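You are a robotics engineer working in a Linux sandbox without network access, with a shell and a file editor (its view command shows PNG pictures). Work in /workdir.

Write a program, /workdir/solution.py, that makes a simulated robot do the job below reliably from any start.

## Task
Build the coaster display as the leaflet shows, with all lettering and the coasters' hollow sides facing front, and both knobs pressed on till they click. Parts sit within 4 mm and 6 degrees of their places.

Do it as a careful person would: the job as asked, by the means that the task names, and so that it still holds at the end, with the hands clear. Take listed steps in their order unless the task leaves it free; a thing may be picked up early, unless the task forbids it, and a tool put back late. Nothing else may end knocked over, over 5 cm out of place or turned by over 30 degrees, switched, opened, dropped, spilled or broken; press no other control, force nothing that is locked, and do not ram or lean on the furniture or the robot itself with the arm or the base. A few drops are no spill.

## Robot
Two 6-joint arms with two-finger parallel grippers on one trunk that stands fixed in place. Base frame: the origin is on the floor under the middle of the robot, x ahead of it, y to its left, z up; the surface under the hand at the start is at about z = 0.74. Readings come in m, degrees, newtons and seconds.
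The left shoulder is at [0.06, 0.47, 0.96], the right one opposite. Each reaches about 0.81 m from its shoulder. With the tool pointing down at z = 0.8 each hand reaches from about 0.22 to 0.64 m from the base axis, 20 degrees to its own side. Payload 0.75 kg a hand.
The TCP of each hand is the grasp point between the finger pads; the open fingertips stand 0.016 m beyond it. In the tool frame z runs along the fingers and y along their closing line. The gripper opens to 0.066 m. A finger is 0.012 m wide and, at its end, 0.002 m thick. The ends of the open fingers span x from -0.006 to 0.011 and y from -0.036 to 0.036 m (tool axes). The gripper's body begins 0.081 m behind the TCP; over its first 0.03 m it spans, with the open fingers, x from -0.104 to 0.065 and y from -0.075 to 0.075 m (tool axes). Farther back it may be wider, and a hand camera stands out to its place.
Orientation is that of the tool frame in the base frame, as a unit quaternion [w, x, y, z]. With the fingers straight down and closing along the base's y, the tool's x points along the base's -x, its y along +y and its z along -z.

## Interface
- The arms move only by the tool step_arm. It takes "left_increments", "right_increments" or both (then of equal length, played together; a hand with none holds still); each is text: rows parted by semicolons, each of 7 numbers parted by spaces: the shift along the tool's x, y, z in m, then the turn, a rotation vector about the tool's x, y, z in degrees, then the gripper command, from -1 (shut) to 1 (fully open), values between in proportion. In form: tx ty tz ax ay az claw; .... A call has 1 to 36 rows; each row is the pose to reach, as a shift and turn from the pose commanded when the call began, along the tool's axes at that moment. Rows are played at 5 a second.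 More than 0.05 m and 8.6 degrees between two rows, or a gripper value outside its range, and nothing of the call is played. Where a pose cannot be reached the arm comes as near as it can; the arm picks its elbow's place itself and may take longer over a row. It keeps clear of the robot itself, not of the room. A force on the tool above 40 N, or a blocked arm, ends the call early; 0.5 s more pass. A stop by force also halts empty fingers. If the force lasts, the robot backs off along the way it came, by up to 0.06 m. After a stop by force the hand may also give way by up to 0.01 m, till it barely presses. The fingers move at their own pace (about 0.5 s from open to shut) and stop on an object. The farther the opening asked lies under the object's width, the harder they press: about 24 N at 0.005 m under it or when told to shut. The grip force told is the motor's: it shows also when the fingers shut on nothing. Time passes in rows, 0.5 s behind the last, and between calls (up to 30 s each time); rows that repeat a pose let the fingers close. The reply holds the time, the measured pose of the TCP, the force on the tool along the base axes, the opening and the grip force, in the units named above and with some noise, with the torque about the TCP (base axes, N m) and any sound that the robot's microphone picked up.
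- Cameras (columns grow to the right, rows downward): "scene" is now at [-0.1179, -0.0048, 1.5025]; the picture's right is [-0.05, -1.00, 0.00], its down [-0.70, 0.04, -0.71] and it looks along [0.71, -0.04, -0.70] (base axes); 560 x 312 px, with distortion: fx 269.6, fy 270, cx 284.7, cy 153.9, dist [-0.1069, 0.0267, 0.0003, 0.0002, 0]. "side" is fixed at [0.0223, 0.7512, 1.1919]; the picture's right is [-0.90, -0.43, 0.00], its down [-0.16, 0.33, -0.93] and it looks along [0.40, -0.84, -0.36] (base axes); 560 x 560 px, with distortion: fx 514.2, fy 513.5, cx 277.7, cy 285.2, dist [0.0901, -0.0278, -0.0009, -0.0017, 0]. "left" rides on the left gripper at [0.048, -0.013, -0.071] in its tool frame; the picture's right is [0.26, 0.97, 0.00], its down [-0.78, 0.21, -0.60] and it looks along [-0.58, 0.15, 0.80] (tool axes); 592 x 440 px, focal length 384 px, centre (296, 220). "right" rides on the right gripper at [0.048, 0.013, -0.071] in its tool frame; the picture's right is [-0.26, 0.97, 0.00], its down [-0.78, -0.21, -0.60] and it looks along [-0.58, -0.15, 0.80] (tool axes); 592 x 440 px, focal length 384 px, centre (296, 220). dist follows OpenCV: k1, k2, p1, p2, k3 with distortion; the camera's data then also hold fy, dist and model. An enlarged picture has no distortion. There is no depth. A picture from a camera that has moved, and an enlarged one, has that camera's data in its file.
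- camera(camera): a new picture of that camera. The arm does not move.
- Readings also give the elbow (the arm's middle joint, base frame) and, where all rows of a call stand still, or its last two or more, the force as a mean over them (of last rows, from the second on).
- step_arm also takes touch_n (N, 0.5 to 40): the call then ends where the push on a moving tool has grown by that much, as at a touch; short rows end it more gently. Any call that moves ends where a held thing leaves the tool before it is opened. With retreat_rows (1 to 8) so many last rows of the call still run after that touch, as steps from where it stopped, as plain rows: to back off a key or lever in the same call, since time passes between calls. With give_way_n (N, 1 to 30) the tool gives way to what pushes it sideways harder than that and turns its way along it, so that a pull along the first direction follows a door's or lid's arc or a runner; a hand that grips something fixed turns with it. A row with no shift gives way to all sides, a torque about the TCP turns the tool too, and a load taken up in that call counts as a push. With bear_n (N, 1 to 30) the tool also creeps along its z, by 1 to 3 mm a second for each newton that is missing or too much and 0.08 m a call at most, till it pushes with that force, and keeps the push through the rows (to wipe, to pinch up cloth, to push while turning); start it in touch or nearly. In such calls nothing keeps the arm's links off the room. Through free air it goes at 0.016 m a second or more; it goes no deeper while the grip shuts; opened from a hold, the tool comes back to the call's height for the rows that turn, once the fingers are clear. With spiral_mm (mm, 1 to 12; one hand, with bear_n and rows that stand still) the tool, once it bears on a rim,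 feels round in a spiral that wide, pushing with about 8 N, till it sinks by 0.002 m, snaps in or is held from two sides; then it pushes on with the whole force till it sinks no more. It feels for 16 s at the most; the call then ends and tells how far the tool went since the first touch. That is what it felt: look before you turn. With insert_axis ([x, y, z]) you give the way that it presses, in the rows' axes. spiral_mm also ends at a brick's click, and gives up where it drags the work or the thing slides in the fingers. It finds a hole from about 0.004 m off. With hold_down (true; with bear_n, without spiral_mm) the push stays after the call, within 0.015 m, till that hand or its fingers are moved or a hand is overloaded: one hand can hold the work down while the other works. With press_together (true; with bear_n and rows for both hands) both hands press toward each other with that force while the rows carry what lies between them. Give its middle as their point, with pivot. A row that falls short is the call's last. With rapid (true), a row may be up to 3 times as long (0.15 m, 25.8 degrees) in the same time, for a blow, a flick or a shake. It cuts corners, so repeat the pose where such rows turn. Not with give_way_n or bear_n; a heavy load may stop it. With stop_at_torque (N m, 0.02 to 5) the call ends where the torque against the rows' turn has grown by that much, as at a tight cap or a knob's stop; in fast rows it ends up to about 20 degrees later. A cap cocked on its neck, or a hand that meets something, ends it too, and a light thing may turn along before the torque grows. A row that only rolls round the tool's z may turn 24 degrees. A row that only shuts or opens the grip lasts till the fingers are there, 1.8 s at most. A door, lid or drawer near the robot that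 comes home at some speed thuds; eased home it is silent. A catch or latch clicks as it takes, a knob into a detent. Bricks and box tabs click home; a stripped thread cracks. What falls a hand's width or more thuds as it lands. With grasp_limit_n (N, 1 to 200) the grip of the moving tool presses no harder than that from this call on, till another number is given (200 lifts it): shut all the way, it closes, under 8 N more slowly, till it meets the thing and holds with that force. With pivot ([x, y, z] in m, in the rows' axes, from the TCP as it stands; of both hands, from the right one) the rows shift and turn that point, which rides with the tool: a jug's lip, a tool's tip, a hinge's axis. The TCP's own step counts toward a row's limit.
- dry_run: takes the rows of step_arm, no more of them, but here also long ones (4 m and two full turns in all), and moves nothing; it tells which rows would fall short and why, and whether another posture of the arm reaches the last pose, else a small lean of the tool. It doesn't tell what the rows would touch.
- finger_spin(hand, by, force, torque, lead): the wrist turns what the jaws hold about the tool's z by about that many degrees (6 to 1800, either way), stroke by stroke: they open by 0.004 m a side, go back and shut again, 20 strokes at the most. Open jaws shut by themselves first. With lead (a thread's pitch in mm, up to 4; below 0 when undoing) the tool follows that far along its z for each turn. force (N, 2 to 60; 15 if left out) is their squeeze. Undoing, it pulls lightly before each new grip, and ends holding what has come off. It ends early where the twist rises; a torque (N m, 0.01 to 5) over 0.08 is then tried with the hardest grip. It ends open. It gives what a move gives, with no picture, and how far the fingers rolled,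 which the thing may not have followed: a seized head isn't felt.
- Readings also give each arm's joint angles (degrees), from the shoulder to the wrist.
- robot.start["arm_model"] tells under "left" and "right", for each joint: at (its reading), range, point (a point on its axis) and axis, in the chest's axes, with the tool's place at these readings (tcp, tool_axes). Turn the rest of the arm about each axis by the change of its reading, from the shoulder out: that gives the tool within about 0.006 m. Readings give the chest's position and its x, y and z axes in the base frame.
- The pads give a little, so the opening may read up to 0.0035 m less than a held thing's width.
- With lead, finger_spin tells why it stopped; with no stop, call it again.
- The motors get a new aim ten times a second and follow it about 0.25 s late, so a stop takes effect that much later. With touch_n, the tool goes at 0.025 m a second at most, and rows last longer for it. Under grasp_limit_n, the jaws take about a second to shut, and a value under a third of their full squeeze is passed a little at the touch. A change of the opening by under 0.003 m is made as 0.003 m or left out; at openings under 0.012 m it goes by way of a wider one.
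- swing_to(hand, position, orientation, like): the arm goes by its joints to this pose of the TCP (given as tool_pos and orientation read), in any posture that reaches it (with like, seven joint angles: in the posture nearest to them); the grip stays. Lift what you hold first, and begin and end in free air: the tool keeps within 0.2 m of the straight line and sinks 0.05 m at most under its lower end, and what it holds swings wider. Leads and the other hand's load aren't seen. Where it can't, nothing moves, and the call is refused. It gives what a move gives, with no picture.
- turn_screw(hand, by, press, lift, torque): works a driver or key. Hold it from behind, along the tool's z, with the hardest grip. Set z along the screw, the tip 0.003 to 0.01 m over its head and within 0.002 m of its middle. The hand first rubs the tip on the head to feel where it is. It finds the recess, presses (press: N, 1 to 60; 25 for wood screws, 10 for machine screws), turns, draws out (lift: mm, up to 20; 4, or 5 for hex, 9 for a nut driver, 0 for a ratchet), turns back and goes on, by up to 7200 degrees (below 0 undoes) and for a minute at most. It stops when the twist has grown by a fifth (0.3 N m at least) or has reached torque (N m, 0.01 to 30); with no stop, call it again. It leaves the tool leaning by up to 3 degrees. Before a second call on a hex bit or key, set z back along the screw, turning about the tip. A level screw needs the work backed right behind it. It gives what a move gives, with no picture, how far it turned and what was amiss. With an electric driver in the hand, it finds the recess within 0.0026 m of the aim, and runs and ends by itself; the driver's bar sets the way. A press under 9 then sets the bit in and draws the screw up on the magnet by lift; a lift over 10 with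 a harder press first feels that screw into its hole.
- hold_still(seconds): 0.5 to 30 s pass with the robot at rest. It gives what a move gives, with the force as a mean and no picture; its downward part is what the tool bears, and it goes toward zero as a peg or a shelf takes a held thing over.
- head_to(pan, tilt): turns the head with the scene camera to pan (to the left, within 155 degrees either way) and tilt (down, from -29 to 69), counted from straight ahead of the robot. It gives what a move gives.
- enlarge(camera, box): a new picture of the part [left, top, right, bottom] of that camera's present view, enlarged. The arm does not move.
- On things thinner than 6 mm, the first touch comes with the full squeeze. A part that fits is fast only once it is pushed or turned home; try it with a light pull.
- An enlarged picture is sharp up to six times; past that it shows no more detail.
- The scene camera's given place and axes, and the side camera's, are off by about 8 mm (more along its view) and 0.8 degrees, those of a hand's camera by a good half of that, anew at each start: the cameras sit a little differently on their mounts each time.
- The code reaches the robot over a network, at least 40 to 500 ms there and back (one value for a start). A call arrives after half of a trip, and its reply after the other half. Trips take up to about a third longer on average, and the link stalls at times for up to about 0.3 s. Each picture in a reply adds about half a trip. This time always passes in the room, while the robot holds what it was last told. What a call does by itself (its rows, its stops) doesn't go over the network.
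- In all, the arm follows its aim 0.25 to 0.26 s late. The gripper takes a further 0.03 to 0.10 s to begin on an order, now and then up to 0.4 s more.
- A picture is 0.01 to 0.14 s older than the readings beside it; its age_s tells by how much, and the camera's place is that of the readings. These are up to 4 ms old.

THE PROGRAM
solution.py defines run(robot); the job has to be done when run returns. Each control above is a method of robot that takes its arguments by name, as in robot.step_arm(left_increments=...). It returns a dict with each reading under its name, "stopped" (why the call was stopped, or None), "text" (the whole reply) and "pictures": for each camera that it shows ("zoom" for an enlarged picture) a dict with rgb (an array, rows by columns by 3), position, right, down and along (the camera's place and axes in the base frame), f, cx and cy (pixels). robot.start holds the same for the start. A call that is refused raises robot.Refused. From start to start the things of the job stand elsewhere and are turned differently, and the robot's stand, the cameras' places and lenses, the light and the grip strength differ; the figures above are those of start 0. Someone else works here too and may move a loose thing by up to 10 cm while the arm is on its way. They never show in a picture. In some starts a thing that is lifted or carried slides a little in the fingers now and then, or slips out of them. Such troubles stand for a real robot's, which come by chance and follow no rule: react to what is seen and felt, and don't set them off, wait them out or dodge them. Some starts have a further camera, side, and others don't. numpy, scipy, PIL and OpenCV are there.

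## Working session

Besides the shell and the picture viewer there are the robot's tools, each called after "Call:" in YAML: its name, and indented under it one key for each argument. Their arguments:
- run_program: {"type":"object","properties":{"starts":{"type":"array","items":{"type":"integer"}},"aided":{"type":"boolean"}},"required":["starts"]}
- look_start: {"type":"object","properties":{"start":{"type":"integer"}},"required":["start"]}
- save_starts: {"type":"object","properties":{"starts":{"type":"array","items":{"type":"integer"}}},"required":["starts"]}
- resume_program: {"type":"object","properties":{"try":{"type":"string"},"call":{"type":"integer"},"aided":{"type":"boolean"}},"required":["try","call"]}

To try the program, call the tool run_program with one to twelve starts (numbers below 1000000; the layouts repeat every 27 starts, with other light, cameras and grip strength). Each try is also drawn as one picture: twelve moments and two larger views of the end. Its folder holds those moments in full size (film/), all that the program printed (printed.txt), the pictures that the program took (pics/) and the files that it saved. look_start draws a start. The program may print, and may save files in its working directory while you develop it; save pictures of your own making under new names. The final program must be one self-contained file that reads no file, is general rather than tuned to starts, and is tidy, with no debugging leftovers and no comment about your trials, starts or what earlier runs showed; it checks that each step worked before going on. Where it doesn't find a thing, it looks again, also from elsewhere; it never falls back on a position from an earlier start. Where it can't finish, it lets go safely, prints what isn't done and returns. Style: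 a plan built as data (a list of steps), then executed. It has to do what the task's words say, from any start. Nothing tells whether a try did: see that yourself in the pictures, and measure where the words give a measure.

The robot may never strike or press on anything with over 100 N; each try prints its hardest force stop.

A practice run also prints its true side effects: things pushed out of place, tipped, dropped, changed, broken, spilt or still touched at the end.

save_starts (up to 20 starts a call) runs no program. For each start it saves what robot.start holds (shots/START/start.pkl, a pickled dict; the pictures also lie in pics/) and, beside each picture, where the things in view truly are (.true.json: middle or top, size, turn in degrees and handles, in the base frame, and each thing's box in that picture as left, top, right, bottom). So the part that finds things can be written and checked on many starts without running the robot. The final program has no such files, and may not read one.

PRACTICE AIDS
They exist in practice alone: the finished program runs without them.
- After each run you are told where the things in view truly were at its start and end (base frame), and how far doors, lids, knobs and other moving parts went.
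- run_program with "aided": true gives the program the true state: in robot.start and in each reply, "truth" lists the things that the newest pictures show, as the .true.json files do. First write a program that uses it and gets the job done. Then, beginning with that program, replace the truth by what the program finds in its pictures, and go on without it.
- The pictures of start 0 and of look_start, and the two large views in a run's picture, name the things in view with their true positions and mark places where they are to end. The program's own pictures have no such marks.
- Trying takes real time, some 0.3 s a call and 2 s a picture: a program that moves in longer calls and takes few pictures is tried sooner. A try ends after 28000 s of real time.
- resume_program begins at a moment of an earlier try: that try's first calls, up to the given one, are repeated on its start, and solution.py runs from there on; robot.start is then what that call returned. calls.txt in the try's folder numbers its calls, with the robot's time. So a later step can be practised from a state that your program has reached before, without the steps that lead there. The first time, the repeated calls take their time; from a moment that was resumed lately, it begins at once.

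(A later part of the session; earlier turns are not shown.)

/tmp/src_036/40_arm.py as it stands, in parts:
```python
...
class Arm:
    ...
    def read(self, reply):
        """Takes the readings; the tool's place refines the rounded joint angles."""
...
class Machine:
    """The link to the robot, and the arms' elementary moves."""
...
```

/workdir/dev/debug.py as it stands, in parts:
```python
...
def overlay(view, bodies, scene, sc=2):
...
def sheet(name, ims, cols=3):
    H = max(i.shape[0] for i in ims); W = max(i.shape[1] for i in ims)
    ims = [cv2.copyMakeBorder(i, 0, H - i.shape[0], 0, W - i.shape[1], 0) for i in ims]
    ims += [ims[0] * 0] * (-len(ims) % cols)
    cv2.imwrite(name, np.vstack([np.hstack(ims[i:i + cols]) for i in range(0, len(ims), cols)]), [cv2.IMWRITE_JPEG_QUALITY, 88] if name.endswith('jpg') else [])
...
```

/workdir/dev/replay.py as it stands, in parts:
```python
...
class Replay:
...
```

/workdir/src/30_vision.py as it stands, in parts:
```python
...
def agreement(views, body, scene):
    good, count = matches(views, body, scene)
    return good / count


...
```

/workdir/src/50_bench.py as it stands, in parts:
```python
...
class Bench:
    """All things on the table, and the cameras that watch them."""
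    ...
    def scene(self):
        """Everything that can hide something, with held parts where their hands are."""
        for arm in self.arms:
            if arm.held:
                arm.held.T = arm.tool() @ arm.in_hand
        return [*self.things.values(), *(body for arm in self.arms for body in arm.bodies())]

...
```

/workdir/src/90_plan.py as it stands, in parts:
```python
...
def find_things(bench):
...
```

```bash
cd /workdir; cat > /tmp/s.py <<'E'
exec(open('/workdir/dev/replay.py').read())
for run in sys.argv[1:]:
    R=Replay(run); b=Bench(Machine(R)); V=[]; oz=Bench.zoom; om=Bench.marks_seen
    def z(s,*a,**k): V.append(oz(s,*a,**k)); return V[-1]
    def m(s,p,v):
        r=om(s,p,v); print(run,'marks %.2f'%r,end=' '); return r
    Bench.zoom=z; Bench.marks_seen=m
    try: find_things(b)
    except Exception as e: print('EXC',end=' ')
    Bench.zoom=oz; Bench.marks_seen=om
    s=sorted((round(float(agreement(V[1:7],x,b.scene())),2),x.name) for x in b.things.values() if x.kind!='knob'); print(s[:2])
sheet("/workdir/dev/a.png",[overlay(v,b.things.values(),b.scene(),1.4) for v in (V[2],V[5])],2)
E
export OMP_NUM_THREADS=1 OPENBLAS_NUM_THREADS=1; R=$(ls runs | grep -E '^0(25|26|27|33|37)' | grep -v 71$); (python /tmp/s.py $(echo "$R" | head -15) > /tmp/a.txt 2>&1 & python /tmp/s.py $(echo "$R" | tail -n +16) > /tmp/b.txt 2>&1; wait); cat /tmp/a.txt /tmp/b.txt | cut -c1-150; python /tmp/s.py 027_start71
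```

```text
025_start64 marks 0.56 [(0.85, 'orange coaster'), (0.88, 'board')]
025_start70 marks 0.64 025_start70 marks 0.80 [(0.08, 'post 2'), (0.09, 'black tile')]
025_start76 marks 0.74 [(0.85, 'board'), (0.86, 'orange coaster')]
025_start78 marks -0.58 [(0.81, 'board'), (0.82, 'orange coaster')]
026_start60 marks -0.68 [(0.8, 'board'), (0.8, 'orange coaster')]
026_start63 marks 0.50 [(0.87, 'board'), (0.87, 'orange coaster')]
026_start65 marks 0.50 [(0.83, 'orange coaster'), (0.86, 'board')]
026_start66 marks 0.51 [(0.78, 'board'), (0.83, 'orange coaster')]
026_start72 marks 0.54 [(0.82, 'orange coaster'), (0.83, 'board')]
026_start73 marks -0.62 [(0.8, 'plinth'), (0.84, 'orange coaster')]
026_start74 marks -0.51 026_start74 marks -0.77 [(0.06, 'post 1'), (0.06, 'post 2')]
026_start80 marks 0.57 [(0.82, 'board'), (0.85, 'orange coaster')]
027_start56 marks 0.51 [(0.84, 'orange coaster'), (0.87, 'post 1')]
027_start61 marks 0.51 [(0.83, 'orange coaster'), (0.86, 'board')]
027_start67 marks 0.53 [(0.84, 'orange coaster'), (0.89, 'board')]
027_start69 marks 0.49 [(0.85, 'orange coaster'), (0.88, 'board')]
027_start74 marks -0.51 027_start74 marks -0.88 [(0.03, 'post 1'), (0.04, 'post 2')]
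027_start77 marks -0.49 [(0.83, 'board'), (0.83, 'orange coaster')]
027_start79 marks 0.52 [(0.82, 'orange coaster'), (0.83, 'board')]
027_start80 marks 0.57 [(0.82, 'board'), (0.85, 'orange coaster')]
033_start163 marks 0.55 [(0.84, 'orange coaster'), (0.86, 'board')]
033_start168 marks -0.68 [(0.8, 'orange coaster'), (0.82, 'board')]
033_start174 marks 0.52 [(0.81, 'orange coaster'), (0.86, 'post 1')]
033_start176 marks 0.56 [(0.84, 'orange coaster'), (0.85, 'plinth')]
033_start181 marks -0.62 [(0.82, 'board'), (0.83, 'orange coaster')]
033_start185 marks -0.48 [(0.86, 'orange coaster'), (0.87, 'board')]
033_start188 marks 0.57 [(0.82, 'board'), (0.84, 'orange coaster')]
037_start1002 marks 0.53 037_start1002 marks 0.77 [(0.08, 'riser'), (0.08, 'sign')]
027_start71 marks 0.54 EXC [(0.35, 'orange coaster'), (0.42, 'yellow coaster')]
```

View /workdir/dev/a.png

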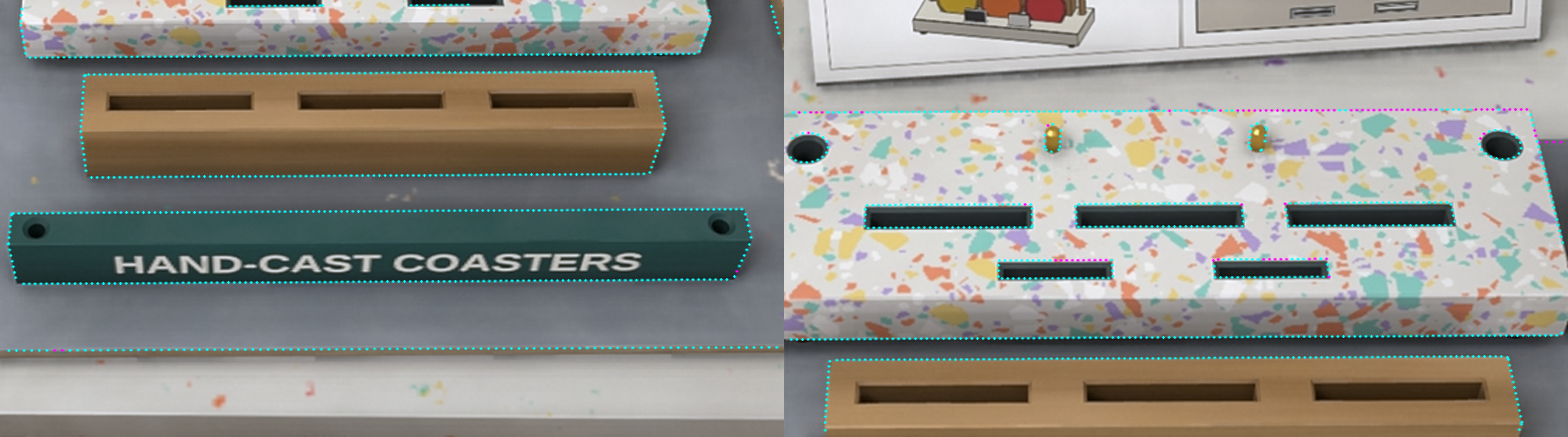

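```bash
cd /workdir; ls; ls dev; cat /tmp/s.py; wc -l src/*.py; diff -r /tmp/src_036 src | head -300
```

```text
dev
pics
runs
shots
solution.py
src
start0
a.png
all.txt
armfit.py
armfit2.py
b.png
ba0.py
ba1.py
base.py
base2.py
bench.pkl
bench.py
build.sh
c.png
cad.py
collect.py
crop.py
debug.py
e1.py
e2.py
e3.py
ed.py
eng.py
entry.py
fake.py
feas.py
finds
finds.py
handfit.py
k.py
kin0.py
kp.py
lay.py
looks.py
lying.py
m.py
m2.py
mem.py
mont.py
o1.txt
o2.txt
one.py
rect.py
replay.py
signerr.py
signs
signset.py
signtest.py
slides.py
slip.py
surv.py
t1.py
t2.py
t3.py
t4.py
t5.py
terr.py
tilefinds.py
unused.py
x.py
y.py
exec(open('/workdir/dev/replay.py').read())
for run in sys.argv[1:]:
    R=Replay(run); b=Bench(Machine(R)); V=[]; oz=Bench.zoom; om=Bench.marks_seen
    def z(s,*a,**k): V.append(oz(s,*a,**k)); return V[-1]
    def m(s,p,v):
        r=om(s,p,v); print(run,'marks %.2f'%r,end=' '); return r
    Bench.zoom=z; Bench.marks_seen=m
    try: find_things(b)
    except Exception as e: print('EXC',end=' ')
    Bench.zoom=oz; Bench.marks_seen=om
    s=sorted((round(float(agreement(V[1:7],x,b.scene())),2),x.name) for x in b.things.values() if x.kind!='knob'); print(s[:2])
sheet("/workdir/dev/a.png",[overlay(v,b.things.values(),b.scene(),1.4) for v in (V[2],V[5])],2)
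   237 src/10_geometry.py
   161 src/20_kit.py
   312 src/30_vision.py
   321 src/40_arm.py
   395 src/50_bench.py
   161 src/60_paths.py
   148 src/70_choice.py
   329 src/80_skills.py
   256 src/90_plan.py
  2320 total
diff -r /tmp/src_036/10_geometry.py src/10_geometry.py
84a85,91
> def level_motion(before, after):
>     """The level shift and turn that bring two points nearest to two others."""
>     (x, y, _), (u, v, _) = after[0] - after[1], before[0] - before[1]
>     turn = Z * (np.arctan2(y, x) - np.arctan2(v, u))
>     return pose(after.mean(0) * [1, 1, 0], turn) @ pose(-before.mean(0) * [1, 1, 0])
> 
> 
diff -r /tmp/src_036/20_kit.py src/20_kit.py
10c10
< BARS = ("riser", "sign")
---
> BARS, POSTS = ("riser", "sign"), ("post 1", "post 2")
46a47
> POST_TIP, SIGN_HOLES = grid([0], [0], [204]), grid([0], (-180, 180), [0])
91a93
>     wobble: tuple = (1, 4)  # degrees by which it may turn against the pads, and along them
105a108
> LIKE_A_BAR = {"slack": 5, "shallow": 0.1, "wobble": (0.3, 4)}
107,108c110,111
<     "riser": Kind(40, grasps([Z * 38, Z * 49], span(35, 5)), spins(Z, 180), 14, 5, shallow=0.1),
<     "sign": Kind(20, grasps([Z * 34, Z * 44], span(35, 5)), NO_TURN, 50, 5, shallow=0.1),
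---
>     "riser": Kind(40, grasps([Z * 38, Z * 49], span(35, 5)), spins(Z, 180), 14, **LIKE_A_BAR),
>     "sign": Kind(20, grasps([Z * 34, Z * 44], span(35, 5)), NO_TURN, 50, **LIKE_A_BAR),
112c115,116
<     "knob": Kind(25, grasps([(0, 0, 14)], range(0, 51, 10)) @ at(z=-8), spins(Z, 15), 10, axis=Z),
---
>     "knob": Kind(25, grasps([(0, 0, 14)], range(0, 51, 10)) @ at(z=-8), spins(Z, 15), 10,
>                  axis=Z, wobble=(0.3, 1.2)),
diff -r /tmp/src_036/30_vision.py src/30_vision.py
18c18
<     "teal": (170, 18, (0.30, 1.0), (0.08, 0.7), ANY),
---
>     "teal": (170, 18, (0.20, 1.0), (0.08, 0.7), ANY),
diff -r /tmp/src_036/50_bench.py src/50_bench.py
23c23
<         self.lens = self.head = self.white = self.table = None
---
>         self.lens = self.head = self.white = self.table = self.last_views = None
269c269
<         views = [view, self.zoom(np.vstack(carry(poses, part.shape.points)))]
---
>         views = self.last_views = [view, self.zoom(np.vstack(carry(poses, part.shape.points)))]
275,276c275,276
<         if part.kind == "knob":
<             frees += [self.play_of(self[f"post {number}"]) for number in (1, 2)]
---
>         if part.kind in ("sign", "knob"):
>             frees += [self.play_of(self[name]) for name in POSTS]
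311c311
<         turn = (1 + 3 * closing) * (1 - arm.kind.axis) * (0.3 if part.kind == "knob" else 1)
---
>         turn = np.interp(closing, (0, 1), arm.kind.wobble) * (1 - arm.kind.axis)
312a313,317
> 
>     def is_gone(self, part, views):
>         """Whether views that ought to show a part show too little of it."""
>         good, count = matches(views, part, self.scene())
>         return count > 40 and good < SEEN * count
diff -r /tmp/src_036/80_skills.py src/80_skills.py
132a133,158
> class Threading(Lowering):
>     """Brings the sign down over both posts, which may lean a little in their holes."""
> 
>     def watch(self):
>         super().watch()
>         posts = sorted((self.bench[name] for name in POSTS), key=lambda post: post.T[1, 3])
>         for post in posts:
>             if self.bench.is_gone(post, self.bench.last_views):
>                 post.leave(KINDS["post"].sink * MM)
>                 raise Failed(f"the {post.name} has left its hole")
>         if self.offset()[2] > self.place.sink:
>             holes = carry(self.place.T, SIGN_HOLES * MM)
>             tips = np.vstack([carry(post.T, POST_TIP * MM) for post in posts])
>             onto = level_motion(holes[holes[:, 1].argsort()], tips)
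>             self.place.seat = inv(self.place.base.T) @ onto @ self.place.T
> 
>     def sink(self, level, enough):
>         """Goes on only if both tips have entered; a sign with one end caught tilts and jams."""
>         while -10 * MM < level - self.offset()[2] and self.offset()[2] > self.place.sink - 6 * MM:
>             level -= 3 * MM
>             self.machine.creep(self.arm, self.above(level), 0)
>         self.watch()
>         if abs(self.part.T[2, 1]) < 1.5 * DEG:
>             super().sink(level, enough)
> 
> 
158c184
<     drift = np.zeros(3)
---
>     drift, threads = np.zeros(3), arm.held.kind == "sign" and place.sink > 0
161c187
<         lowering = Lowering(bench, arm, place, aside)
---
>         lowering = (Threading if threads else Lowering)(bench, arm, place, aside)
293d318
<         now = np.array([arm.tool()[:3, 3] for arm in holds])
295,297c320
<         (x, y, _), (u, v, _) = now[0] - now[1], then[0] - then[1]
<         plinth.T = (pose(now.mean(0) * [1, 1, 0], Z * (np.arctan2(y, x) - np.arctan2(v, u)))
<                     @ pose(-then.mean(0) * [1, 1, 0]) @ start)
---
>         plinth.T = level_motion(then, np.array([arm.tool()[:3, 3] for arm in holds])) @ start
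diff -r /tmp/src_036/90_plan.py src/90_plan.py
161c161
<     """Puts a part in its place in the display."""
---
>     """Puts a part in its place in the display, unless it is there; the sign needs its posts."""
162a163,165
>     if name == "sign":
>         for post in POSTS:
>             mount(bench, post)
178,179c181
<         good, count = matches(views, bench[name], bench.scene())
<         if not rests_in(bench[name], place_of(bench, name)) or count > 40 and good < SEEN * count:
---
>         if bench.is_gone(bench[name], views) or not rests_in(bench[name], place_of(bench, name)):
```

```bash
cd /workdir; cat src/30_vision.py; cat dev/replay.py
```

```text
# ---------------------------------------------------------------------------
# Vision: outlines of the solids, fitted to pictures
# ---------------------------------------------------------------------------

# Paint: its hue and how far that strays (degrees), then the ranges of its saturation,
# of its brightness, and of its brightness against that of its surroundings.
ANY = (0.0, 9.0)
PAINTS = {
    "purple": (275, 22, (0.22, 1.0), (0.15, 9), ANY),
    "blue": (220, 18, (0.30, 1.0), (0.15, 9), ANY),
    "green": (132, 20, (0.22, 1.0), (0.25, 9), ANY),
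    "yellow": (53, 10, (0.22, 1.0), (0.30, 9), ANY),
    "orange": (24, 7, (0.42, 1.0), (0.30, 9), ANY),
    "red": (358, 9, (0.28, 1.0), (0.20, 9), ANY),
    "pink": (342, 16, (0.15, 0.55), (0.35, 9), ANY),
    "teal": (170, 18, (0.20, 1.0), (0.08, 0.7), ANY),
    "wood": (33, 9, (0.25, 0.80), (0.20, 9), ANY),
    "brass": (43, 10, (0.45, 1.0), (0.15, 9), ANY),
    "grey": (0, 180, (0.0, 0.22), (0.28, 0.8), (0, 1.05)),
    "stone": (0, 180, (0.0, 0.55), (0.55, 9), (0.98, 9)),
    "white": (0, 180, (0.0, 0.16), (0.60, 9), (1.0, 9)),
    "black": (0, 180, (0.0, 0.40), (0.0, 0.45), (0, 0.88)),
    "hole": (0, 180, (0.0, 1.0), (0.0, 0.55), (0, 0.75)),
}


def within(value, low, high, soft):
    return np.clip(1 + np.minimum(value - low, high - value) / soft, 0, 1)


def white_of(rgb):
    """The colour of white in a picture that shows mostly table, board and walls."""
    pixels = cv2.blur(rgb.astype("f4"), (5, 5))[::3, ::3].reshape(-1, 3) + 1
    level = pixels.mean(1)
    bright = pixels[level > np.percentile(level, 55)]
    return np.median(bright / bright.mean(1, keepdims=True), 0) * np.percentile(level, 80)


def paint_maps(image, around):
    """How much each pixel looks like each paint (0 to 255), in surroundings so many px wide."""
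    smooth = cv2.GaussianBlur(image, (0, 0), 0.8)
    hue, saturation, value = cv2.split(cv2.cvtColor(smooth, cv2.COLOR_RGB2HSV))
    tones = saturation, value, value / (cv2.blur(value, (around, around)) + 0.01)
    maps = {}
    for paint, (middle, stray, *ranges) in PAINTS.items():
        like = 255 * within(180 - abs(abs(hue - middle) - 180), -stray, stray, stray * 0.7)
        for tone, limits in zip(tones, ranges):
            like *= within(tone, *limits, 0.1)
        maps[paint] = like.astype(np.uint8)
    return maps


def stated_pose(picture):
    u, _, v = np.linalg.svd(np.column_stack([picture[k] for k in ("right", "down", "along")]))
    T = pose(picture["position"])
    T[:3, :3] = u @ v
    return T


class View:
    """An undistorted picture and the pose T of its camera."""

    def __init__(self, picture, T, white, around=31):
        self.T, self.rgb, self.white = T, picture["rgb"], white
        self.focal = picture["f"]
        self.centre = np.array([picture["cx"], picture["cy"]]) - 0.5
        self.size = np.array(self.rgb.shape[1::-1])
        self.maps, self.blind = paint_maps((self.rgb / white).astype("f4"), around), {}
        self.q = self.covariance = None

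    def colours(self, pixels):
        return read_at(self.rgb, pixels) / self.white

    def likeness(self, paint, pixels):
        """How much a table of places looks like the paint, from 0 to 1."""
        return read_at(self.maps[paint], pixels) / np.float32(255)

    def project(self, points):
        local = (points - self.T[:3, 3]) @ self.T[:3, :3]
        depth = np.maximum(local[..., 2], 1e-3)
        return self.focal * local[..., :2] / depth[..., None] + self.centre, depth

    def shows(self, points):
        pixels, depth = self.project(points)
        return (depth > 0.02) & (pixels > 3).all(-1) & (pixels < self.size - 4).all(-1)

    def sees(self, points, paint, scene):
        """Which points are in the picture, neither hidden nor where it is blind to the paint."""
        seen = self.shows(points)
        seen[seen] = ~hidden(self.T[:3, 3], points[seen], scene)
        if paint in self.blind:
            columns, rows = self.project(points[seen])[0].round().astype(int).T
            seen[seen] = self.blind[paint][rows, columns] == 0
        return seen

    def blot(self, paint, points, outside=False):
        """Makes the view blind to a paint inside or outside the outline of some points."""
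        if not self.shows(points).any():
            return
        outline = cv2.convexHull(self.project(points)[0].round().astype(np.int32))
        area = cv2.fillConvexPoly(np.zeros_like(self.maps[paint]), outline, 1) ^ outside
        self.blind[paint] = self.blind.get(paint, 0) | cv2.polylines(area, [outline], True, 1, 5)
        self.maps[paint][self.blind[paint] > 0] = 0


def read_at(image, pixels):
    """Values at a table of pixel places; zero outside the picture."""
    return cv2.remap(image, pixels.astype("f4"), None, cv2.INTER_LINEAR)


class Outline:
    """Points along those edges of a body that a view should show."""

    def __init__(self, view, body, scene=(), gap=5):
        self.view, self.body = view, body
        shape, eye = body.shape, view.T[:3, 3]
        sight = carry(inv(body.T), eye[None]) - (shape.a + shape.b) / 2
        facing, other = ((unit(sight) * face).sum(1) for face in (shape.face, shape.other))
        edges = np.flatnonzero(((facing > 0) != (other > 0)) | (shape.mark & (facing > 0.2)))
        along = (shape.b - shape.a)[edges]
        length = norm(np.cross(along, unit(sight[edges]))) / np.maximum(norm(sight[edges]), 0.1)
        ends = np.cumsum(np.minimum(length * view.focal / gap, 200))
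        marks = np.arange(0.5, ends[-1])
        index = np.searchsorted(ends, marks)
        starts = np.r_[0, ends[:-1]][index]
        share = (marks - starts) / (ends[index] - starts)
        points = shape.a[edges[index]] + share[:, None] * along[index]
        seen = view.sees(carry(body.T, points), shape.paints[0], {body, *scene})
        self.points, index = points[seen], index[seen]
        self.paint = shape.paint[edges[index]]
        pixels = self.pixels(body.T)
        tangent = self.pixels(body.T, unit(along[index]) * 1e-4) - pixels
        outward = self.pixels(body.T, shape.out[edges[index]] * 1e-4) - pixels
        normal = unit(tangent[:, ::-1] * [1, -1])
        self.normals = normal * np.sign((normal * outward).sum(1, keepdims=True))

    def __len__(self):
        return len(self.points)

    def pixels(self, T, offset=0.0):
        return self.view.project(carry(T, self.points + offset))[0]

    def likeness(self, pixels):
        """How like its own paint each point is, at a table of places (rows x points)."""
        values = np.zeros(pixels.shape[:2], "f4")
        for paint in set(self.paint):
            mine = self.paint == paint
            values[:, mine] = self.view.likeness(paint, pixels[:, mine])
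        return values

    def contrast(self, poses, width):
        """For each pose of the body, the sum of paint inside less paint outside the outline."""
        sums = []
        for first in range(0, len(poses), 2000):
            pixels = self.pixels(poses[first:first + 2000])
            inside = self.likeness(pixels - width * self.normals)
            sums.append((inside * (1 - 0.8 * self.likeness(pixels + width * self.normals))).sum(1))
        return np.concatenate(sums)

    def edges(self, reach):
        """Offset (px) of the likeliest edge along each normal, and a weight for it."""
        view, normals = self.view, self.normals
        steps = span(reach + 5, 0.5)
        pixels = self.pixels(self.body.T) + steps[:, None, None] * normals
        colours = sum(view.colours(pixels + side * normals[:, ::-1] * [1, -1])
                      for side in (-1.2, 0, 1.2)) / 3
        slope = norm(gaussian_filter1d(colours, 1.6, axis=0, order=1))
        paint = self.likeness(pixels)
        inside = np.maximum(np.roll(paint, 4, 0), np.roll(paint, 7, 0))
        outside = np.minimum(np.roll(paint, -4, 0), np.roll(paint, -7, 0))
        before, after = np.roll(slope, 1, 0), np.roll(slope, -1, 0)
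        weight = ((slope > before) & (slope >= after)) * np.clip(slope / 0.03 - 0.2, 0, 1)
        weight *= inside * (1 - 0.8 * outside) * (abs(steps) <= reach)[:, None]
        nearness = np.exp(-(steps / reach) ** 2)[:, None]
        best = (weight * nearness * slope ** 0.3).argmax(0), np.arange(len(self))
        curve = np.minimum(before[best] - 2 * slope[best] + after[best], -1e-9)
        fine = np.clip(0.25 * (before[best] - after[best]) / curve, -0.5, 0.5)
        return steps[best[0]] + fine, weight[best]

    def gradient(self):
        """The points in the world, and how a shift of each moves it along its normal (px/m)."""
        world = carry(self.body.T, self.points)
        local = carry(inv(self.view.T), world)
        sideways = (self.normals * local[:, :2]).sum(1) / local[:, 2]
        gradient = np.column_stack([self.normals, -sideways]) * self.view.focal / local[:, 2:]
        return world, gradient @ self.view.T[:3, :3].T


def outlines(views, bodies, scene, gap=5):
    found = (Outline(view, body, scene, gap) for view in views for body in bodies)
    return [outline for outline in found if len(outline) >= 4]


class Free:
    """An unknown motion that some views and bodies share, with its spread (mm, degrees)."""

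    def __init__(self, members, frame, shift, turn):
        self.members, self.frame = list(members), frame.copy()
        self.spread = np.r_[np.ones(3) * shift * MM, np.ones(3) * turn * DEG] + 1e-7
        self.moved = np.zeros(6)

    def move(self, step):
        motion = self.frame @ untwist(step) @ inv(self.frame)
        for member in self.members:
            member.T = motion @ member.T
        self.moved += step

    def columns(self, world, gradient):
        axes = self.frame[:3, :3]
        return np.hstack([gradient @ axes, np.cross(world - self.frame[:3, 3], gradient) @ axes])


def fit(views, bodies, scene, frees, reach=8):
    """Moves the frees till the bodies' outlines lie on the edges in the views.

    Returns the covariance of the frees' motions.
    """
    prior = np.concatenate([free.spread for free in frees]) ** -2.0
    for turn, reach in enumerate(np.geomspace(reach, 2.5, 6)):
        if turn % 3 == 0:
            lines = outlines(views, bodies, scene)
        rows, offsets, weights = [np.zeros((0, len(prior)))], [[]], [[]]
        for line in lines:
            world, gradient = line.gradient()
            offset, weight = line.edges(reach * max(1, np.median(norm(gradient)) * MM / 3))
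            rows.append(np.hstack([
                free.columns(world, gradient)
                * ((line.body in free.members) - (line.view in free.members)) for free in frees]))
            noise = 0.5 ** 2 + (0.3 * MM * norm(gradient)) ** 2
            offsets.append(offset)
            weights.append(weight / noise * min(1, 30 / len(line)))
        J, offset, weight = np.vstack(rows), np.concatenate(offsets), np.concatenate(weights)
        pull = prior * np.concatenate([free.moved for free in frees])
        step = np.zeros(len(prior))
        for softness in (1.0, 0.5, 0.3, 0.3):
            trust = weight / (1 + ((offset - J @ step) / (softness * reach)) ** 2) ** 2
            information = J.T @ (J * trust[:, None]) + np.diag(prior)
            step = np.linalg.solve(information, J.T @ (trust * offset) - pull)
        for free, part in zip(frees, step.reshape(-1, 6)):
            free.move(part)
    return inv(information)


def matches(views, body, scene):
    """How many points of a body's visible outline lie on edges of its paint, out of how many."""
    good = count = 0
    for line in outlines(views, [body], scene, 3):
        slack = 1.0 + 0.7 * MM * norm(line.gradient()[1])
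        offset, weight = line.edges(slack.max() + 1)
        good += (np.minimum(2 * weight, 1) * (abs(offset) < slack)).sum()
        count += len(line)
    return good, max(count, 8)


def agreement(views, body, scene):
    good, count = matches(views, body, scene)
    return good / count


def sweep(views, bodies, scene, motions, width=2.0):
    """The best of some motions (in the world) for bodies that move together, and its score."""
    lines = outlines(views, bodies, scene, 6)
    score = np.zeros(len(motions))
    for line in lines:
        score += line.contrast(motions @ line.body.T, width)
    return motions[score.argmax()], score.max() / max(8, sum(map(len, lines)))


def flat_motions(centre, reach, step, turn=0.0, turn_step=1.0):
    """Level shifts (mm) and turns (degrees) about a point."""
    table = grid(span(reach[0], step), span(reach[1], step), span(turn, turn_step))
    return pose(centre + table * [MM, MM, 0], table * Z * DEG) @ pose(-centre)


def surface_points(solid, random, count):
    """Points spread evenly over a convex solid, and the normals there."""
    hull = ConvexHull(solid)
    corners = solid[hull.simplices]
    areas = norm(np.cross(corners[:, 1] - corners[:, 0], corners[:, 2] - corners[:, 0]))
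    faces = np.searchsorted(np.cumsum(areas) / areas.sum(), (np.arange(count) + 0.5) / count)
    points = np.einsum("nc,nca->na", random.dirichlet([1, 1, 1], count), corners[faces])
    return points, hull.equations[faces, :3]


def likely_poses(views, body, scene, box, count=12):
    """Poses in a box in which a body covers much of its paint, and little else, in all views."""
    step, shape, paint, random = 4 * MM, body.shape, body.shape.paints[0], np.random.default_rng(3)
    axes = [np.arange(low, high, step) for low, high in box.T]
    cells, size, volumes = grid(*axes), [len(axis) for axis in axes], []
    for view in views:
        like = view.likeness(paint, view.project(cells)[0].reshape(size[0], -1, 2)).ravel()
        volumes.append((1.6 * like - 1) * view.sees(cells, paint, set(scene) - {body}))

    def covering(poses, samples):
        points, normals = surface_points(shape.solids[0] - shape.middle, random, samples)
        places, total = np.moveaxis(carry(poses, points) - cells[0], -1, 0) / step, 0
        for view, volume in zip(views, volumes):
            sight = unit(poses[..., :3, 3] - view.T[:3, 3])
            facing = abs(np.einsum("...a,...ab->...b", sight, poses[..., :3, :3]) @ normals.T)
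            total += facing * map_coordinates(volume.reshape(size), places, order=1, cval=-1)
        return np.maximum(total, -0.2).mean(-1)

    middles = random.choice(cells[sum(volumes).argsort()[-int(20000 * shape.radius):]], 60000)
    poses = pose(middles, random_turns(random, 60000))
    poses = poses[covering(poses, 30).argsort()[-count:]]
    for width in np.geomspace(2, 0.3, 8):
        spread = np.outer(np.linspace(0, width, 200), np.repeat([0.1 * shape.radius, 6 * DEG], 3))
        trials = poses[:, None] @ untwist(random.normal(size=(count, 200, 6)) * spread)
        poses = trials[range(count), covering(trials, 200).argmax(1)]
    return poses @ pose(-shape.middle)
import pickle,sys,glob
exec(''.join(open(f).read() for f in sorted(glob.glob('/workdir/src/*.py')))+open('/workdir/dev/debug.py').read())
def load(run):
    f=open(glob.glob(f'/workdir/runs/{run}*/rec.pkl')[0],'rb'); first=pickle.load(f); log=[]
    if isinstance(first,tuple): return first
    while True:
        try: log.append(pickle.load(f))
        except Exception: return first,log
class Replay:
    class Refused(Exception): pass
    is_replay=True
    def __init__(s,run): s.start,s.log=load(run); s.i=0
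    def __getattr__(s,name):
        def f(**k):
            n,kk,r=s.log[s.i]; s.i+=1
            assert n==name,(n,name,s.i)
            return r
        return f
def joint_history(run):
    """yields (side, aims of the call, q read after)"""
    start,log=load(run); arms={s:Arm(s,start) for s in SIDES}
    for n,k,r in log:
        if 'left_tool_pos' in r:
            for a in arms.values(): a.read(r)
        if n=='swing_to':
            a=arms[k['hand']]; a.aim=np.delete(k['like'],2)*DEG*a.signs
        if n=='step_arm':
            for s,a in arms.items():
                if s+'_increments' in k:
                    rows=np.array([[float(v) for v in x.split()] for x in k[s+'_increments'].split(';')])
                    aims=inverse(forward(a.aim)@untwist(rows[:,:6]*np.repeat([1,DEG],3))); old=a.aim; a.aim=aims[-1]
                    yield s,old,aims,a.q.copy(),r
def bench_of(run):
    R=Replay(run);b=Bench(Machine(R));restore(b,pickle.load(open(glob.glob(f'/workdir/runs/{run}*/state.pkl')[0],'rb')));return b

_cache={}
def at_look(run,n):
    """bench just before look n, and a function that redoes the look"""
    if run not in _cache: _cache[run]=(Replay(run),pickle.load(open(glob.glob(f'/workdir/runs/{run}*/states.pkl')[0],'rb')))
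    R,S=_cache[run]; st,i,side,name,a,k=S[n]
    R.i=i; b=Bench(Machine(R)); restore(b,pickle.loads(st))
    b.lens=[r for nm,kk,r in R.log[:i] if nm=='camera' and kk['camera']=='scene'][-1]['pictures']['scene']
    arm=[x for x in b.arms if x.side==side][0]
    return b,arm,b[name],a,k
```

```bash
cd /workdir; cat src/50_bench.py
```

```text
# ---------------------------------------------------------------------------
# The model of the bench, and how it is kept up to date
# ---------------------------------------------------------------------------

SEEN = 0.4
TABLE_SPACE = np.array([[-0.2, -0.66, -0.03], [0.36, 0.66, 0.19]])      # from the board's middle


def rests_in(part, place):
    """Whether the model has a part in a place, the right way round."""
    off = abs(twist(inv(place.T @ KINDS[part.kind].turns) @ part.T))
    return part.base is place.base and (off < np.repeat([7 * MM, 15 * DEG], 3)).all(1).any()


class Bench:
    """All things on the table, and the cameras that watch them."""

    def __init__(self, machine):
        self.machine, self.arms = machine, machine.arms
        self.things = {}
        self.lens = self.head = self.white = self.table = self.last_views = None

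    def __getitem__(self, name):
        return self.things[name]

    def add(self, name, kind, shape, T):
        self.things[name] = Body(shape, T, name, kind, self.things.get("board"))
        return self.things[name]

    def other(self, arm):
        return self.arms[arm is self.arms[0]]

    def scene(self):
        """Everything that can hide something, with held parts where their hands are."""
        for arm in self.arms:
            if arm.held:
                arm.held.T = arm.tool() @ arm.in_hand
        return [*self.things.values(), *(body for arm in self.arms for body in arm.bodies())]

    # Pictures

    def turn_head(self, pan, tilt):
        self.machine.call("head_to", pan=pan, tilt=tilt)
        self.lens = self.machine.call("camera", camera="scene")["pictures"]["scene"]
        self.head = stated_pose(self.lens)

    def zoom(self, points, margin=0.025):
        """An enlarged picture of the head camera that takes in these points."""
        lens = self.lens
        local = carry(inv(self.head), points)
        rays = local[:, :2] / local[:, 2:]
        squared = np.minimum((rays * rays).sum(1, keepdims=True), 1.5)
        k1, k2 = lens.get("dist", (0, 0))[:2]
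        distortion = 1 + k1 * squared + k2 * squared ** 2
        pixels = lens["f"] * rays * distortion + [lens["cx"], lens["cy"]]
        size = np.array(lens["rgb"].shape[1::-1])
        extent = np.ptp(pixels, axis=0) + 2 * margin * lens["f"] / local[:, 2].mean()
        half = size * np.clip((extent / size).max(), 1 / 6, 1) / 2
        middle = np.clip((pixels.min(0) + pixels.max(0)) / 2, half, size - half)
        box = [int(round(value)) for value in (*(middle - half), *(middle + half))]
        picture = self.machine.call("enlarge", camera="scene", box=box)["pictures"]["zoom"]
        if self.white is None:
            self.white = white_of(picture["rgb"])
        return View(picture, self.head, self.white)

    def hand_view(self, arm, **options):
        picture = self.machine.call("camera", camera=arm.side)["pictures"][arm.side]
        arm.read_picture(picture)
        if arm.white is None:
            arm.white = white_of(picture["rgb"])
        return View(picture, arm.tool() @ arm.mount, arm.white, **options)

    def overview(self):
        """Enlarged pictures that cover the board and the table beside it."""
        board = self["board"].T
        return [self.zoom(carry(board, block((x - 90, x + 90), (y - 160, y + 160), (0, 50)) * MM))
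                for x in (-90, 100) for y in (-300, 0, 300)]

    # Finding things

    def search(self, views, body, centres, reach, turn):
        """Finds a body within reach (mm) and turn (degrees) of some places; gives its score."""
        hands = [other for other in self.scene() if not other.kind]
        if body.upright:
            body.T = pose(body.T[:3, 3], Z * heading(body.T))
        start, results = shifted(body.T, -body.middle * [1, 1, 0]), []
        for centre, yaw in itertools.product(centres, span(turn, 10)):
            body.T = pose(centre * [1, 1, 0], Z * yaw * DEG) @ start
            for steps in ((reach, 5, min(turn, 4), 2), ((8, 8), 1.5, min(turn, 3), 0.5)):
                motion, score = sweep(views, [body], hands, flat_motions(body.middle, *steps))
                body.T = motion @ body.T
            results.append((score, body.T))
        score, body.T = best_of(results)
        return score

    def stand(self, body, view):
        """Sets a body on what is under it, and keeps it on a view's line of sight."""
        board, ray = self["board"], body.middle - view.T[:3, 3]
        levels = [(board, board.T[2, 3] + FOOT_HEIGHT * MM * (body.kind == "plinth"))]
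        if body.base not in (board, self.table):
            levels.insert(0, (body.base, body.points[:, 2].min()))
        if body.kind != "plinth":
            levels.append((self.table, board.T[2, 3] - BOARD_THICKNESS * MM))
        for body.base, level in levels:
            body.T = shifted(body.T, ray * (level - body.points[:, 2].min()) / ray[2])
            if gap_between(np.array([[*body.middle[:2], level - 3 * MM]]), [body.base]) < 0:
                return

    def on_board(self, xs, ys):
        return carry(self["board"].T, grid(xs, ys, [0]) * MM)

    def survey(self):
        """Finds the board and all parts, and calibrates the head camera on them."""
        top = TABLE_TOP / MM + BOARD_THICKNESS
        self.things = {}
        board = self.add("board", "board", BOARD, at(450, 0, top))
        wide = [self.zoom(block((200, 720), (-560, 560), (top, top + 60)) * MM)]
        if self.search(wide, board, [board.middle], (140, 160), 14) < 0.2:
            return False
        fit(wide, [board], self.scene(), [Free([board], board.T, (20, 20, 0), (0, 0, 2)),
                                          Free(wide, self.head, 8, 0.8)], 6)
        self.head, self.table = wide[0].T, Body(SURROUNDINGS, board.T)
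        views = self.overview()
        self.name_racked_parts(views)
        wide = [self.zoom(board.points, 0.05)]
        for name, shape in (("riser", RISER), ("sign", SIGN)):
            self.search(wide, self.add(name, name, shape, board.T), [board.middle], (200, 130), 24)
        self.find_plinth(wide)
        self.find_knobs(wide)
        for reach in (10, 5):
            for name in ("riser", "sign", "knob 1", "knob 2"):
                self.stand(self[name], wide[0])
            self.adjust(views, [Free(views, self.head, 8, 0.8)], reach)
            self.head, self.table.T = views[0].T, board.T
        lettering = self.marks_seen(self["sign"], views)
        if lettering < 0:
            self["sign"].T = self["sign"].T @ at(yaw=180)
        return abs(lettering) > 0.07 and all(
            agreement(views, body, self.scene()) > SEEN
            for body in self.things.values() if body.kind != "knob")

    def is_loose(self, body):
        """Whether a thing merely stands on something, where anyone may move it."""
        if body.kind == "knob":
            return body.base is not None and body.base.kind != "post"
        return body.base in (self["board"], self.table) and (
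            body.kind in ("plinth", *BARS) or not body.upright)

    def blot_alike(self, body, views):
        """Keeps other things of the same paint from being taken for a body."""
        paint = body.shape.paints[0]
        solids = [carry(other.T, solid) for other in self.things.values() if other is not body
                  for its, solid in zip(other.shape.paints, other.shape.solids)
                  if its and its == paint]
        for view, points in itertools.product(views, solids):
            view.blot(paint, points)

    def follow(self, body, views=None):
        """Looks for a loose thing around its place in the model; tells whether it has moved."""
        before, base, riders = body.T, body.base, self.pile(body)[1:]
        views = views or [self.zoom(body.points, 0.12)]
        scene = self.scene()
        self.blot_alike(body, views)
        staying = sweep(views, [body], scene, flat_motions(body.middle, (4, 4), 1))[1]
        stayed = matches(views, body, scene)[0]
        turn = 0 if body.kind == "knob" and body.upright else 34
        moved = self.search(views, body, [body.middle], (115, 115), turn)
        shift = norm(body.points - carry(before, body.shape.points)).max()
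        if moved > max(0.3, staying) and shift > 7 * MM:
            if body.kind != "board":
                self.stand(body, views[0])
            fit(views, [body], scene, [self.play_of(body)])
            for rider in riders:
                rider.T = body.T @ inv(before) @ rider.T
            good, count = matches(views, body, scene)
            if good > max(12, SEEN * count, stayed):
                return True
            for rider in riders:
                rider.T = before @ inv(body.T) @ rider.T
        body.T, body.base = before, base
        return False

    def bring_out_tiles(self, views):
        """Keeps table, plinth, board and shadows from being taken for a white or a black tile."""
        self.blot_dark(views, [])
        spots = self.on_board(span(170, 10), span(400, 10))
        for view in views:
            on_board = spots[view.sees(spots, None, self.things.values())]
            if len(on_board):
                value = cv2.GaussianBlur(view.rgb / view.white, (0, 0), 0.8).mean(-1)
                value /= np.percentile(view.colours(view.project(on_board)[0][None]).mean(-1), 65)
                for paint, limits in (("white", (1.17, 9)), ("black", (0, 0.58))):
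                    like = view.maps[paint] * within(value, *limits, 0.1)
                    view.maps[paint][:] = cv2.morphologyEx(like, cv2.MORPH_CLOSE, np.ones((7, 7)))
                view.blot("white", on_board, outside=True)
            view.blot("white", self["plinth"].points)

    def find(self, part, views, point):
        """Seeks a lost part near a point, however it lies; returns how much of it the views show.

        Where the views leave it open, the part is taken to have turned as little as may be.
        """
        back, side, _ = part.T[:3, :3].T
        scene, middle = list(self.things.values()), pose(part.shape.middle)
        self.blot_alike(part, views)
        if part.kind == "tile":
            self.bring_out_tiles(views)
        limits = self["board"].T[:3, 3] + TABLE_SPACE
        box = np.clip(np.clip(point, *limits) + [[-0.22], [0.22]], *limits)

        def tried(T, base=self.table, turn=None, favour=1.0):
            part.T, part.base = T, base
            for pixels in (14, 6):
                free = Free([part], pose(part.middle), 15, turn) if turn else self.play_of(part)
                fit(views, [part], scene, [free], pixels)
            good, count = matches(views, part, scene)
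            favour += np.clip(self.marks_seen(part, views), -0.25, 0.25)
            return (favour + 0.04 * part.T[:3, 0] @ back) * (good - 0.3 * count), part.T, base

        T = best_of(tried(T, turn=15) for T in likely_poses(views, part, scene, box))[1] @ middle
        T = T @ at(yaw=180 * (T[:3, 1] @ side < 0))
        rolls = spins(Y, 90)
        if part.kind == "tile":
            rolls = np.vstack([spins(X, 90), at(yaw=180) @ spins(X, 90)])
        standing = pose(T[:3, 3], Z * np.arctan2(-T[0, 1], T[1, 1]))
        _, T, part.base = best_of([
            *(tried(T @ roll @ inv(middle), turn=6) for roll in rolls),
            tried(standing @ inv(middle), turn=0.3, favour=1.15),
            *(tried(old.T, old.base, favour=1.1) for old in (part.origin, part.target) if old)])
        part.T = max(T @ KINDS[part.kind].turns, key=lambda T: T[2, 2] + 0.01 * T[:3, 0] @ back)
        good, count = matches(views, part, scene)
        self.keep_above_ground(part)
        return good / max(count, 60, 1.5 * part.shape.radius / MM)

    def keep_above_ground(self, part):
        local = carry(inv(self["board"].T), part.points) / MM
        ground = np.where((abs(local[:, :2]) < BOARD_REACH).all(1), 0, -BOARD_THICKNESS)
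        part.T = shifted(part.T, Z * MM * max(0, *(ground - local[:, 2])))

    def review(self):
        """Brings the whole model up to date, with the hands out of the way."""
        for body in self.things.values():
            if body.kind == "board" or self.is_loose(body):
                self.follow(body)
        self.adjust(self.overview(), [], 8)

    def adjust(self, views, frees, reach):
        """Fits all resting things, and the given frees, to the views."""
        board, *parts = self.things.values()
        for part in parts:
            if part.target and part.target.sink and rests_in(part, part.target):
                part.T = part.target.T
        together = Free([board, *parts], board.T, (10, 10, 0), (0, 0, 1))
        frees = [*frees, together, *map(self.play_of, parts)]
        fit(views, self.things.values(), self.scene(), frees, reach)

    def look(self, arm, part, goal=None, reach=8):
        """Corrects the arm, the part that it handles and the bench, from two fresh pictures.

        Returns how well the part's outline then agrees with them.
        """
        view = self.hand_view(arm)
        if arm.held:
            arm.square_held()
        scene = self.scene()
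        poses = np.array([part.T, part.T if goal is None else goal])
        views = self.last_views = [view, self.zoom(np.vstack(carry(poses, part.shape.points)))]
        self.blot_dark(views, self.arms)
        frees = [Free([arm, view] + [arm.held] * bool(arm.held), arm.tool(), 1, 0.2),
                 Free(self.pile(self["board"]), self["board"].T, (1.5, 1.5, 0), (0, 0, 0.2)),
                 Free(self.pile(self["plinth"]), self["plinth"].T, (1, 1, 0.1), (0.02, 0.02, 0.2)),
                 self.play_in_hand(arm) if part is arm.held else self.play_of(part)]
        if part.kind in ("sign", "knob"):
            frees += [self.play_of(self[name]) for name in POSTS]
        fit(views, self.things.values(), scene, frees, reach)
        if part is arm.held:
            self.find_in_hand(arm, views, scene)
        return agreement(views, part, scene)

    def blot_dark(self, views, arms):
        """Keeps the plinth's slots and the hands from being taken for the black tile."""
        dark = [carry(self["plinth"].T, mark) for mark in PLINTH.marks]
        dark += [carry(body.T, solid) for arm in arms for body in arm.bodies()[:3]
                 for solid in body.shape.solids]
        for view, points in itertools.product(views, dark):
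            view.blot("black", points)

    def find_in_hand(self, arm, views, scene):
        """Tries whether the held part has slid or turned between the pads."""
        part, tool = arm.held, arm.tool()
        good, count = matches(views, part, scene)
        options = [(good + max(0.08 * count, 12), part.T)]
        if good < 0.88 * count:
            turns = span(24, 3) * DEG * (part.kind not in ("coaster", "knob"))
            slides = untwist(grid(span(18, 3) * MM, [0], span(18, 3) * MM, [0], set(turns), [0]))
            swept = sweep(views, [part], scene, tool @ slides @ inv(tool), 3)[0]
            for part.T in np.array([swept, at(z=-14), at(z=-7), at(z=7)]) @ part.T:
                fit(views, [part], scene, [self.play_in_hand(arm)], 10)
                found, among = matches(views, part, scene)
                options.append((found * min(1, count / among), part.T))
        part.T = best_of(options)[1]
        arm.in_hand = inv(tool) @ part.T

    def play_in_hand(self, arm):
        """How far a held part may be from where the model has it: most of all along the pads."""
        part, tool = arm.held, arm.tool()
        frame = shifted(part.T, tool[:3, 3] - part.T[:3, 3])
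        closing = abs(tool[:3, 1] @ frame[:3, :3])
        turn = np.interp(closing, (0, 1), arm.kind.wobble) * (1 - arm.kind.axis)
        return Free([part], frame, 2 - 1.6 * closing, turn)

    def is_gone(self, part, views):
        """Whether views that ought to show a part show too little of it."""
        good, count = matches(views, part, self.scene())
        return count > 40 and good < SEEN * count

    def pile(self, body):
        """A body and all that rests on it."""
        return [body] + [upper for other in self.things.values() if other.base is body
                         for upper in self.pile(other)]

    def overhang(self):
        """By how much the plinth's farther feet stand beyond the edge of the board."""
        return (inv(self["board"].T) @ self["plinth"].T)[0, 3] + (FEET - BOARD_REACH[0]) * MM

    def play_of(self, body):
        """How far a resting body may be from where the model has it."""
        if not body.upright or body.base is None:
            return Free([body], pose(body.middle), (5, 5, 2), 2)
        if body.kind == "plinth":
            nearer_feet = body.T @ at(-FEET * np.sign(body.T[0, 0]), 0, -PLINTH_HEIGHT)
            tilt = 4 if self.overhang() > -12 * MM else 0.02
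            return Free([body], nearer_feet, (5, 5, 0.2), (0.02, tilt, 2))
        shift, turn = {
            "coaster": ((1, 2, 0.3), (0, 1, 0.5)), "tile": ((1, 1, 0.3), (0.2, 2, 1)),
            "post": ((0.7, 0.7, 0.3), (1, 1, 0)), "knob": ((5, 5, 0), 0),
        }.get(body.kind, ((5, 5, 0), (0, 0, 2)))
        return Free([body], body.T, shift, turn)

    def name_racked_parts(self, views):
        """Tells by their paint which coaster and which tile stands in which slot."""
        board = self["board"].T
        for kind, shape_of, paints, slots in (("coaster", coaster_shape, COLOURS, COASTER_RACK),
                                              ("tile", tile_shape, ("black", "white"), TILE_RACK)):
            parts = [self.add(f"{paint} {kind}", kind, shape_of(paint), board @ slot)
                     for paint, slot in zip(paints, slots)]
            scores = np.zeros((len(slots), len(slots)))
            for place, stand_in in enumerate(parts):
                for line in outlines(views, [stand_in], self.scene()):
                    pixels = (line.pixels(stand_in.T) - 6 * line.normals)[None]
                    for row, paint in enumerate(paints):
                        scores[row, place] += line.view.likeness(paint, pixels).sum()
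            order = max(itertools.permutations(range(len(slots))),
                        key=lambda order: scores[range(len(slots)), order].sum())
            for part, place in zip(parts, order):
                part.T = board @ slots[place]
        for number, slot in enumerate(POST_STAND, 1):
            self.add(f"post {number}", "post", POST, board @ slot)

    def marks_seen(self, part, views):
        """Above zero if a part's lettering or holes show where the model has them, else below."""
        marks = MARKED_FACES.get(part.name) or MARKED_FACES.get(part.kind)
        if not marks:
            return 0.0
        normal, *faces, ratio = marks
        faces, paint, vote = [carry(part.T, face * MM) for face in faces], part.shape.paints[0], 0.0
        for view in views:
            facing = part.T[:3, :3] @ normal @ unit(view.T[:3, 3] - part.middle)
            seen = [face[view.sees(face, paint, self.things.values())] for face in faces]
            share = min(len(some) / len(face) for some, face in zip(seen, faces))
            if share > 0.15 and facing > 0.2:
                light, dark = (view.colours(view.project(some)[0][None]).mean() for some in seen)
                vote += np.sign(light - ratio * dark) * facing * share
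        return vote

    def find_plinth(self, views):
        board, results = self["board"], []
        plinth = self.add("plinth", "plinth", PLINTH, board.T)
        for yaw in (0, 180):
            plinth.T = board.T @ at(z=PLINTH_HEIGHT, yaw=yaw)
            score = self.search(views, plinth, self.on_board([60], [0]), (160, 110), 24)
            results.append((score, plinth.T))
        plinth.T = best_of(results)[1]

    def find_knobs(self, views):
        board = self["board"]
        for number in (1, 2):
            knob = self.add(f"knob {number}", "knob", KNOB, board.T)
            self.search(views, knob, self.on_board([0], [330]), (150, 200), 0)
            for view in views:
                view.blot("pink", knob.points)
        first, second = self["knob 1"], self["knob 2"]
        first.T, second.T = sorted((first.T, second.T), key=lambda T: T[1, 3])
```

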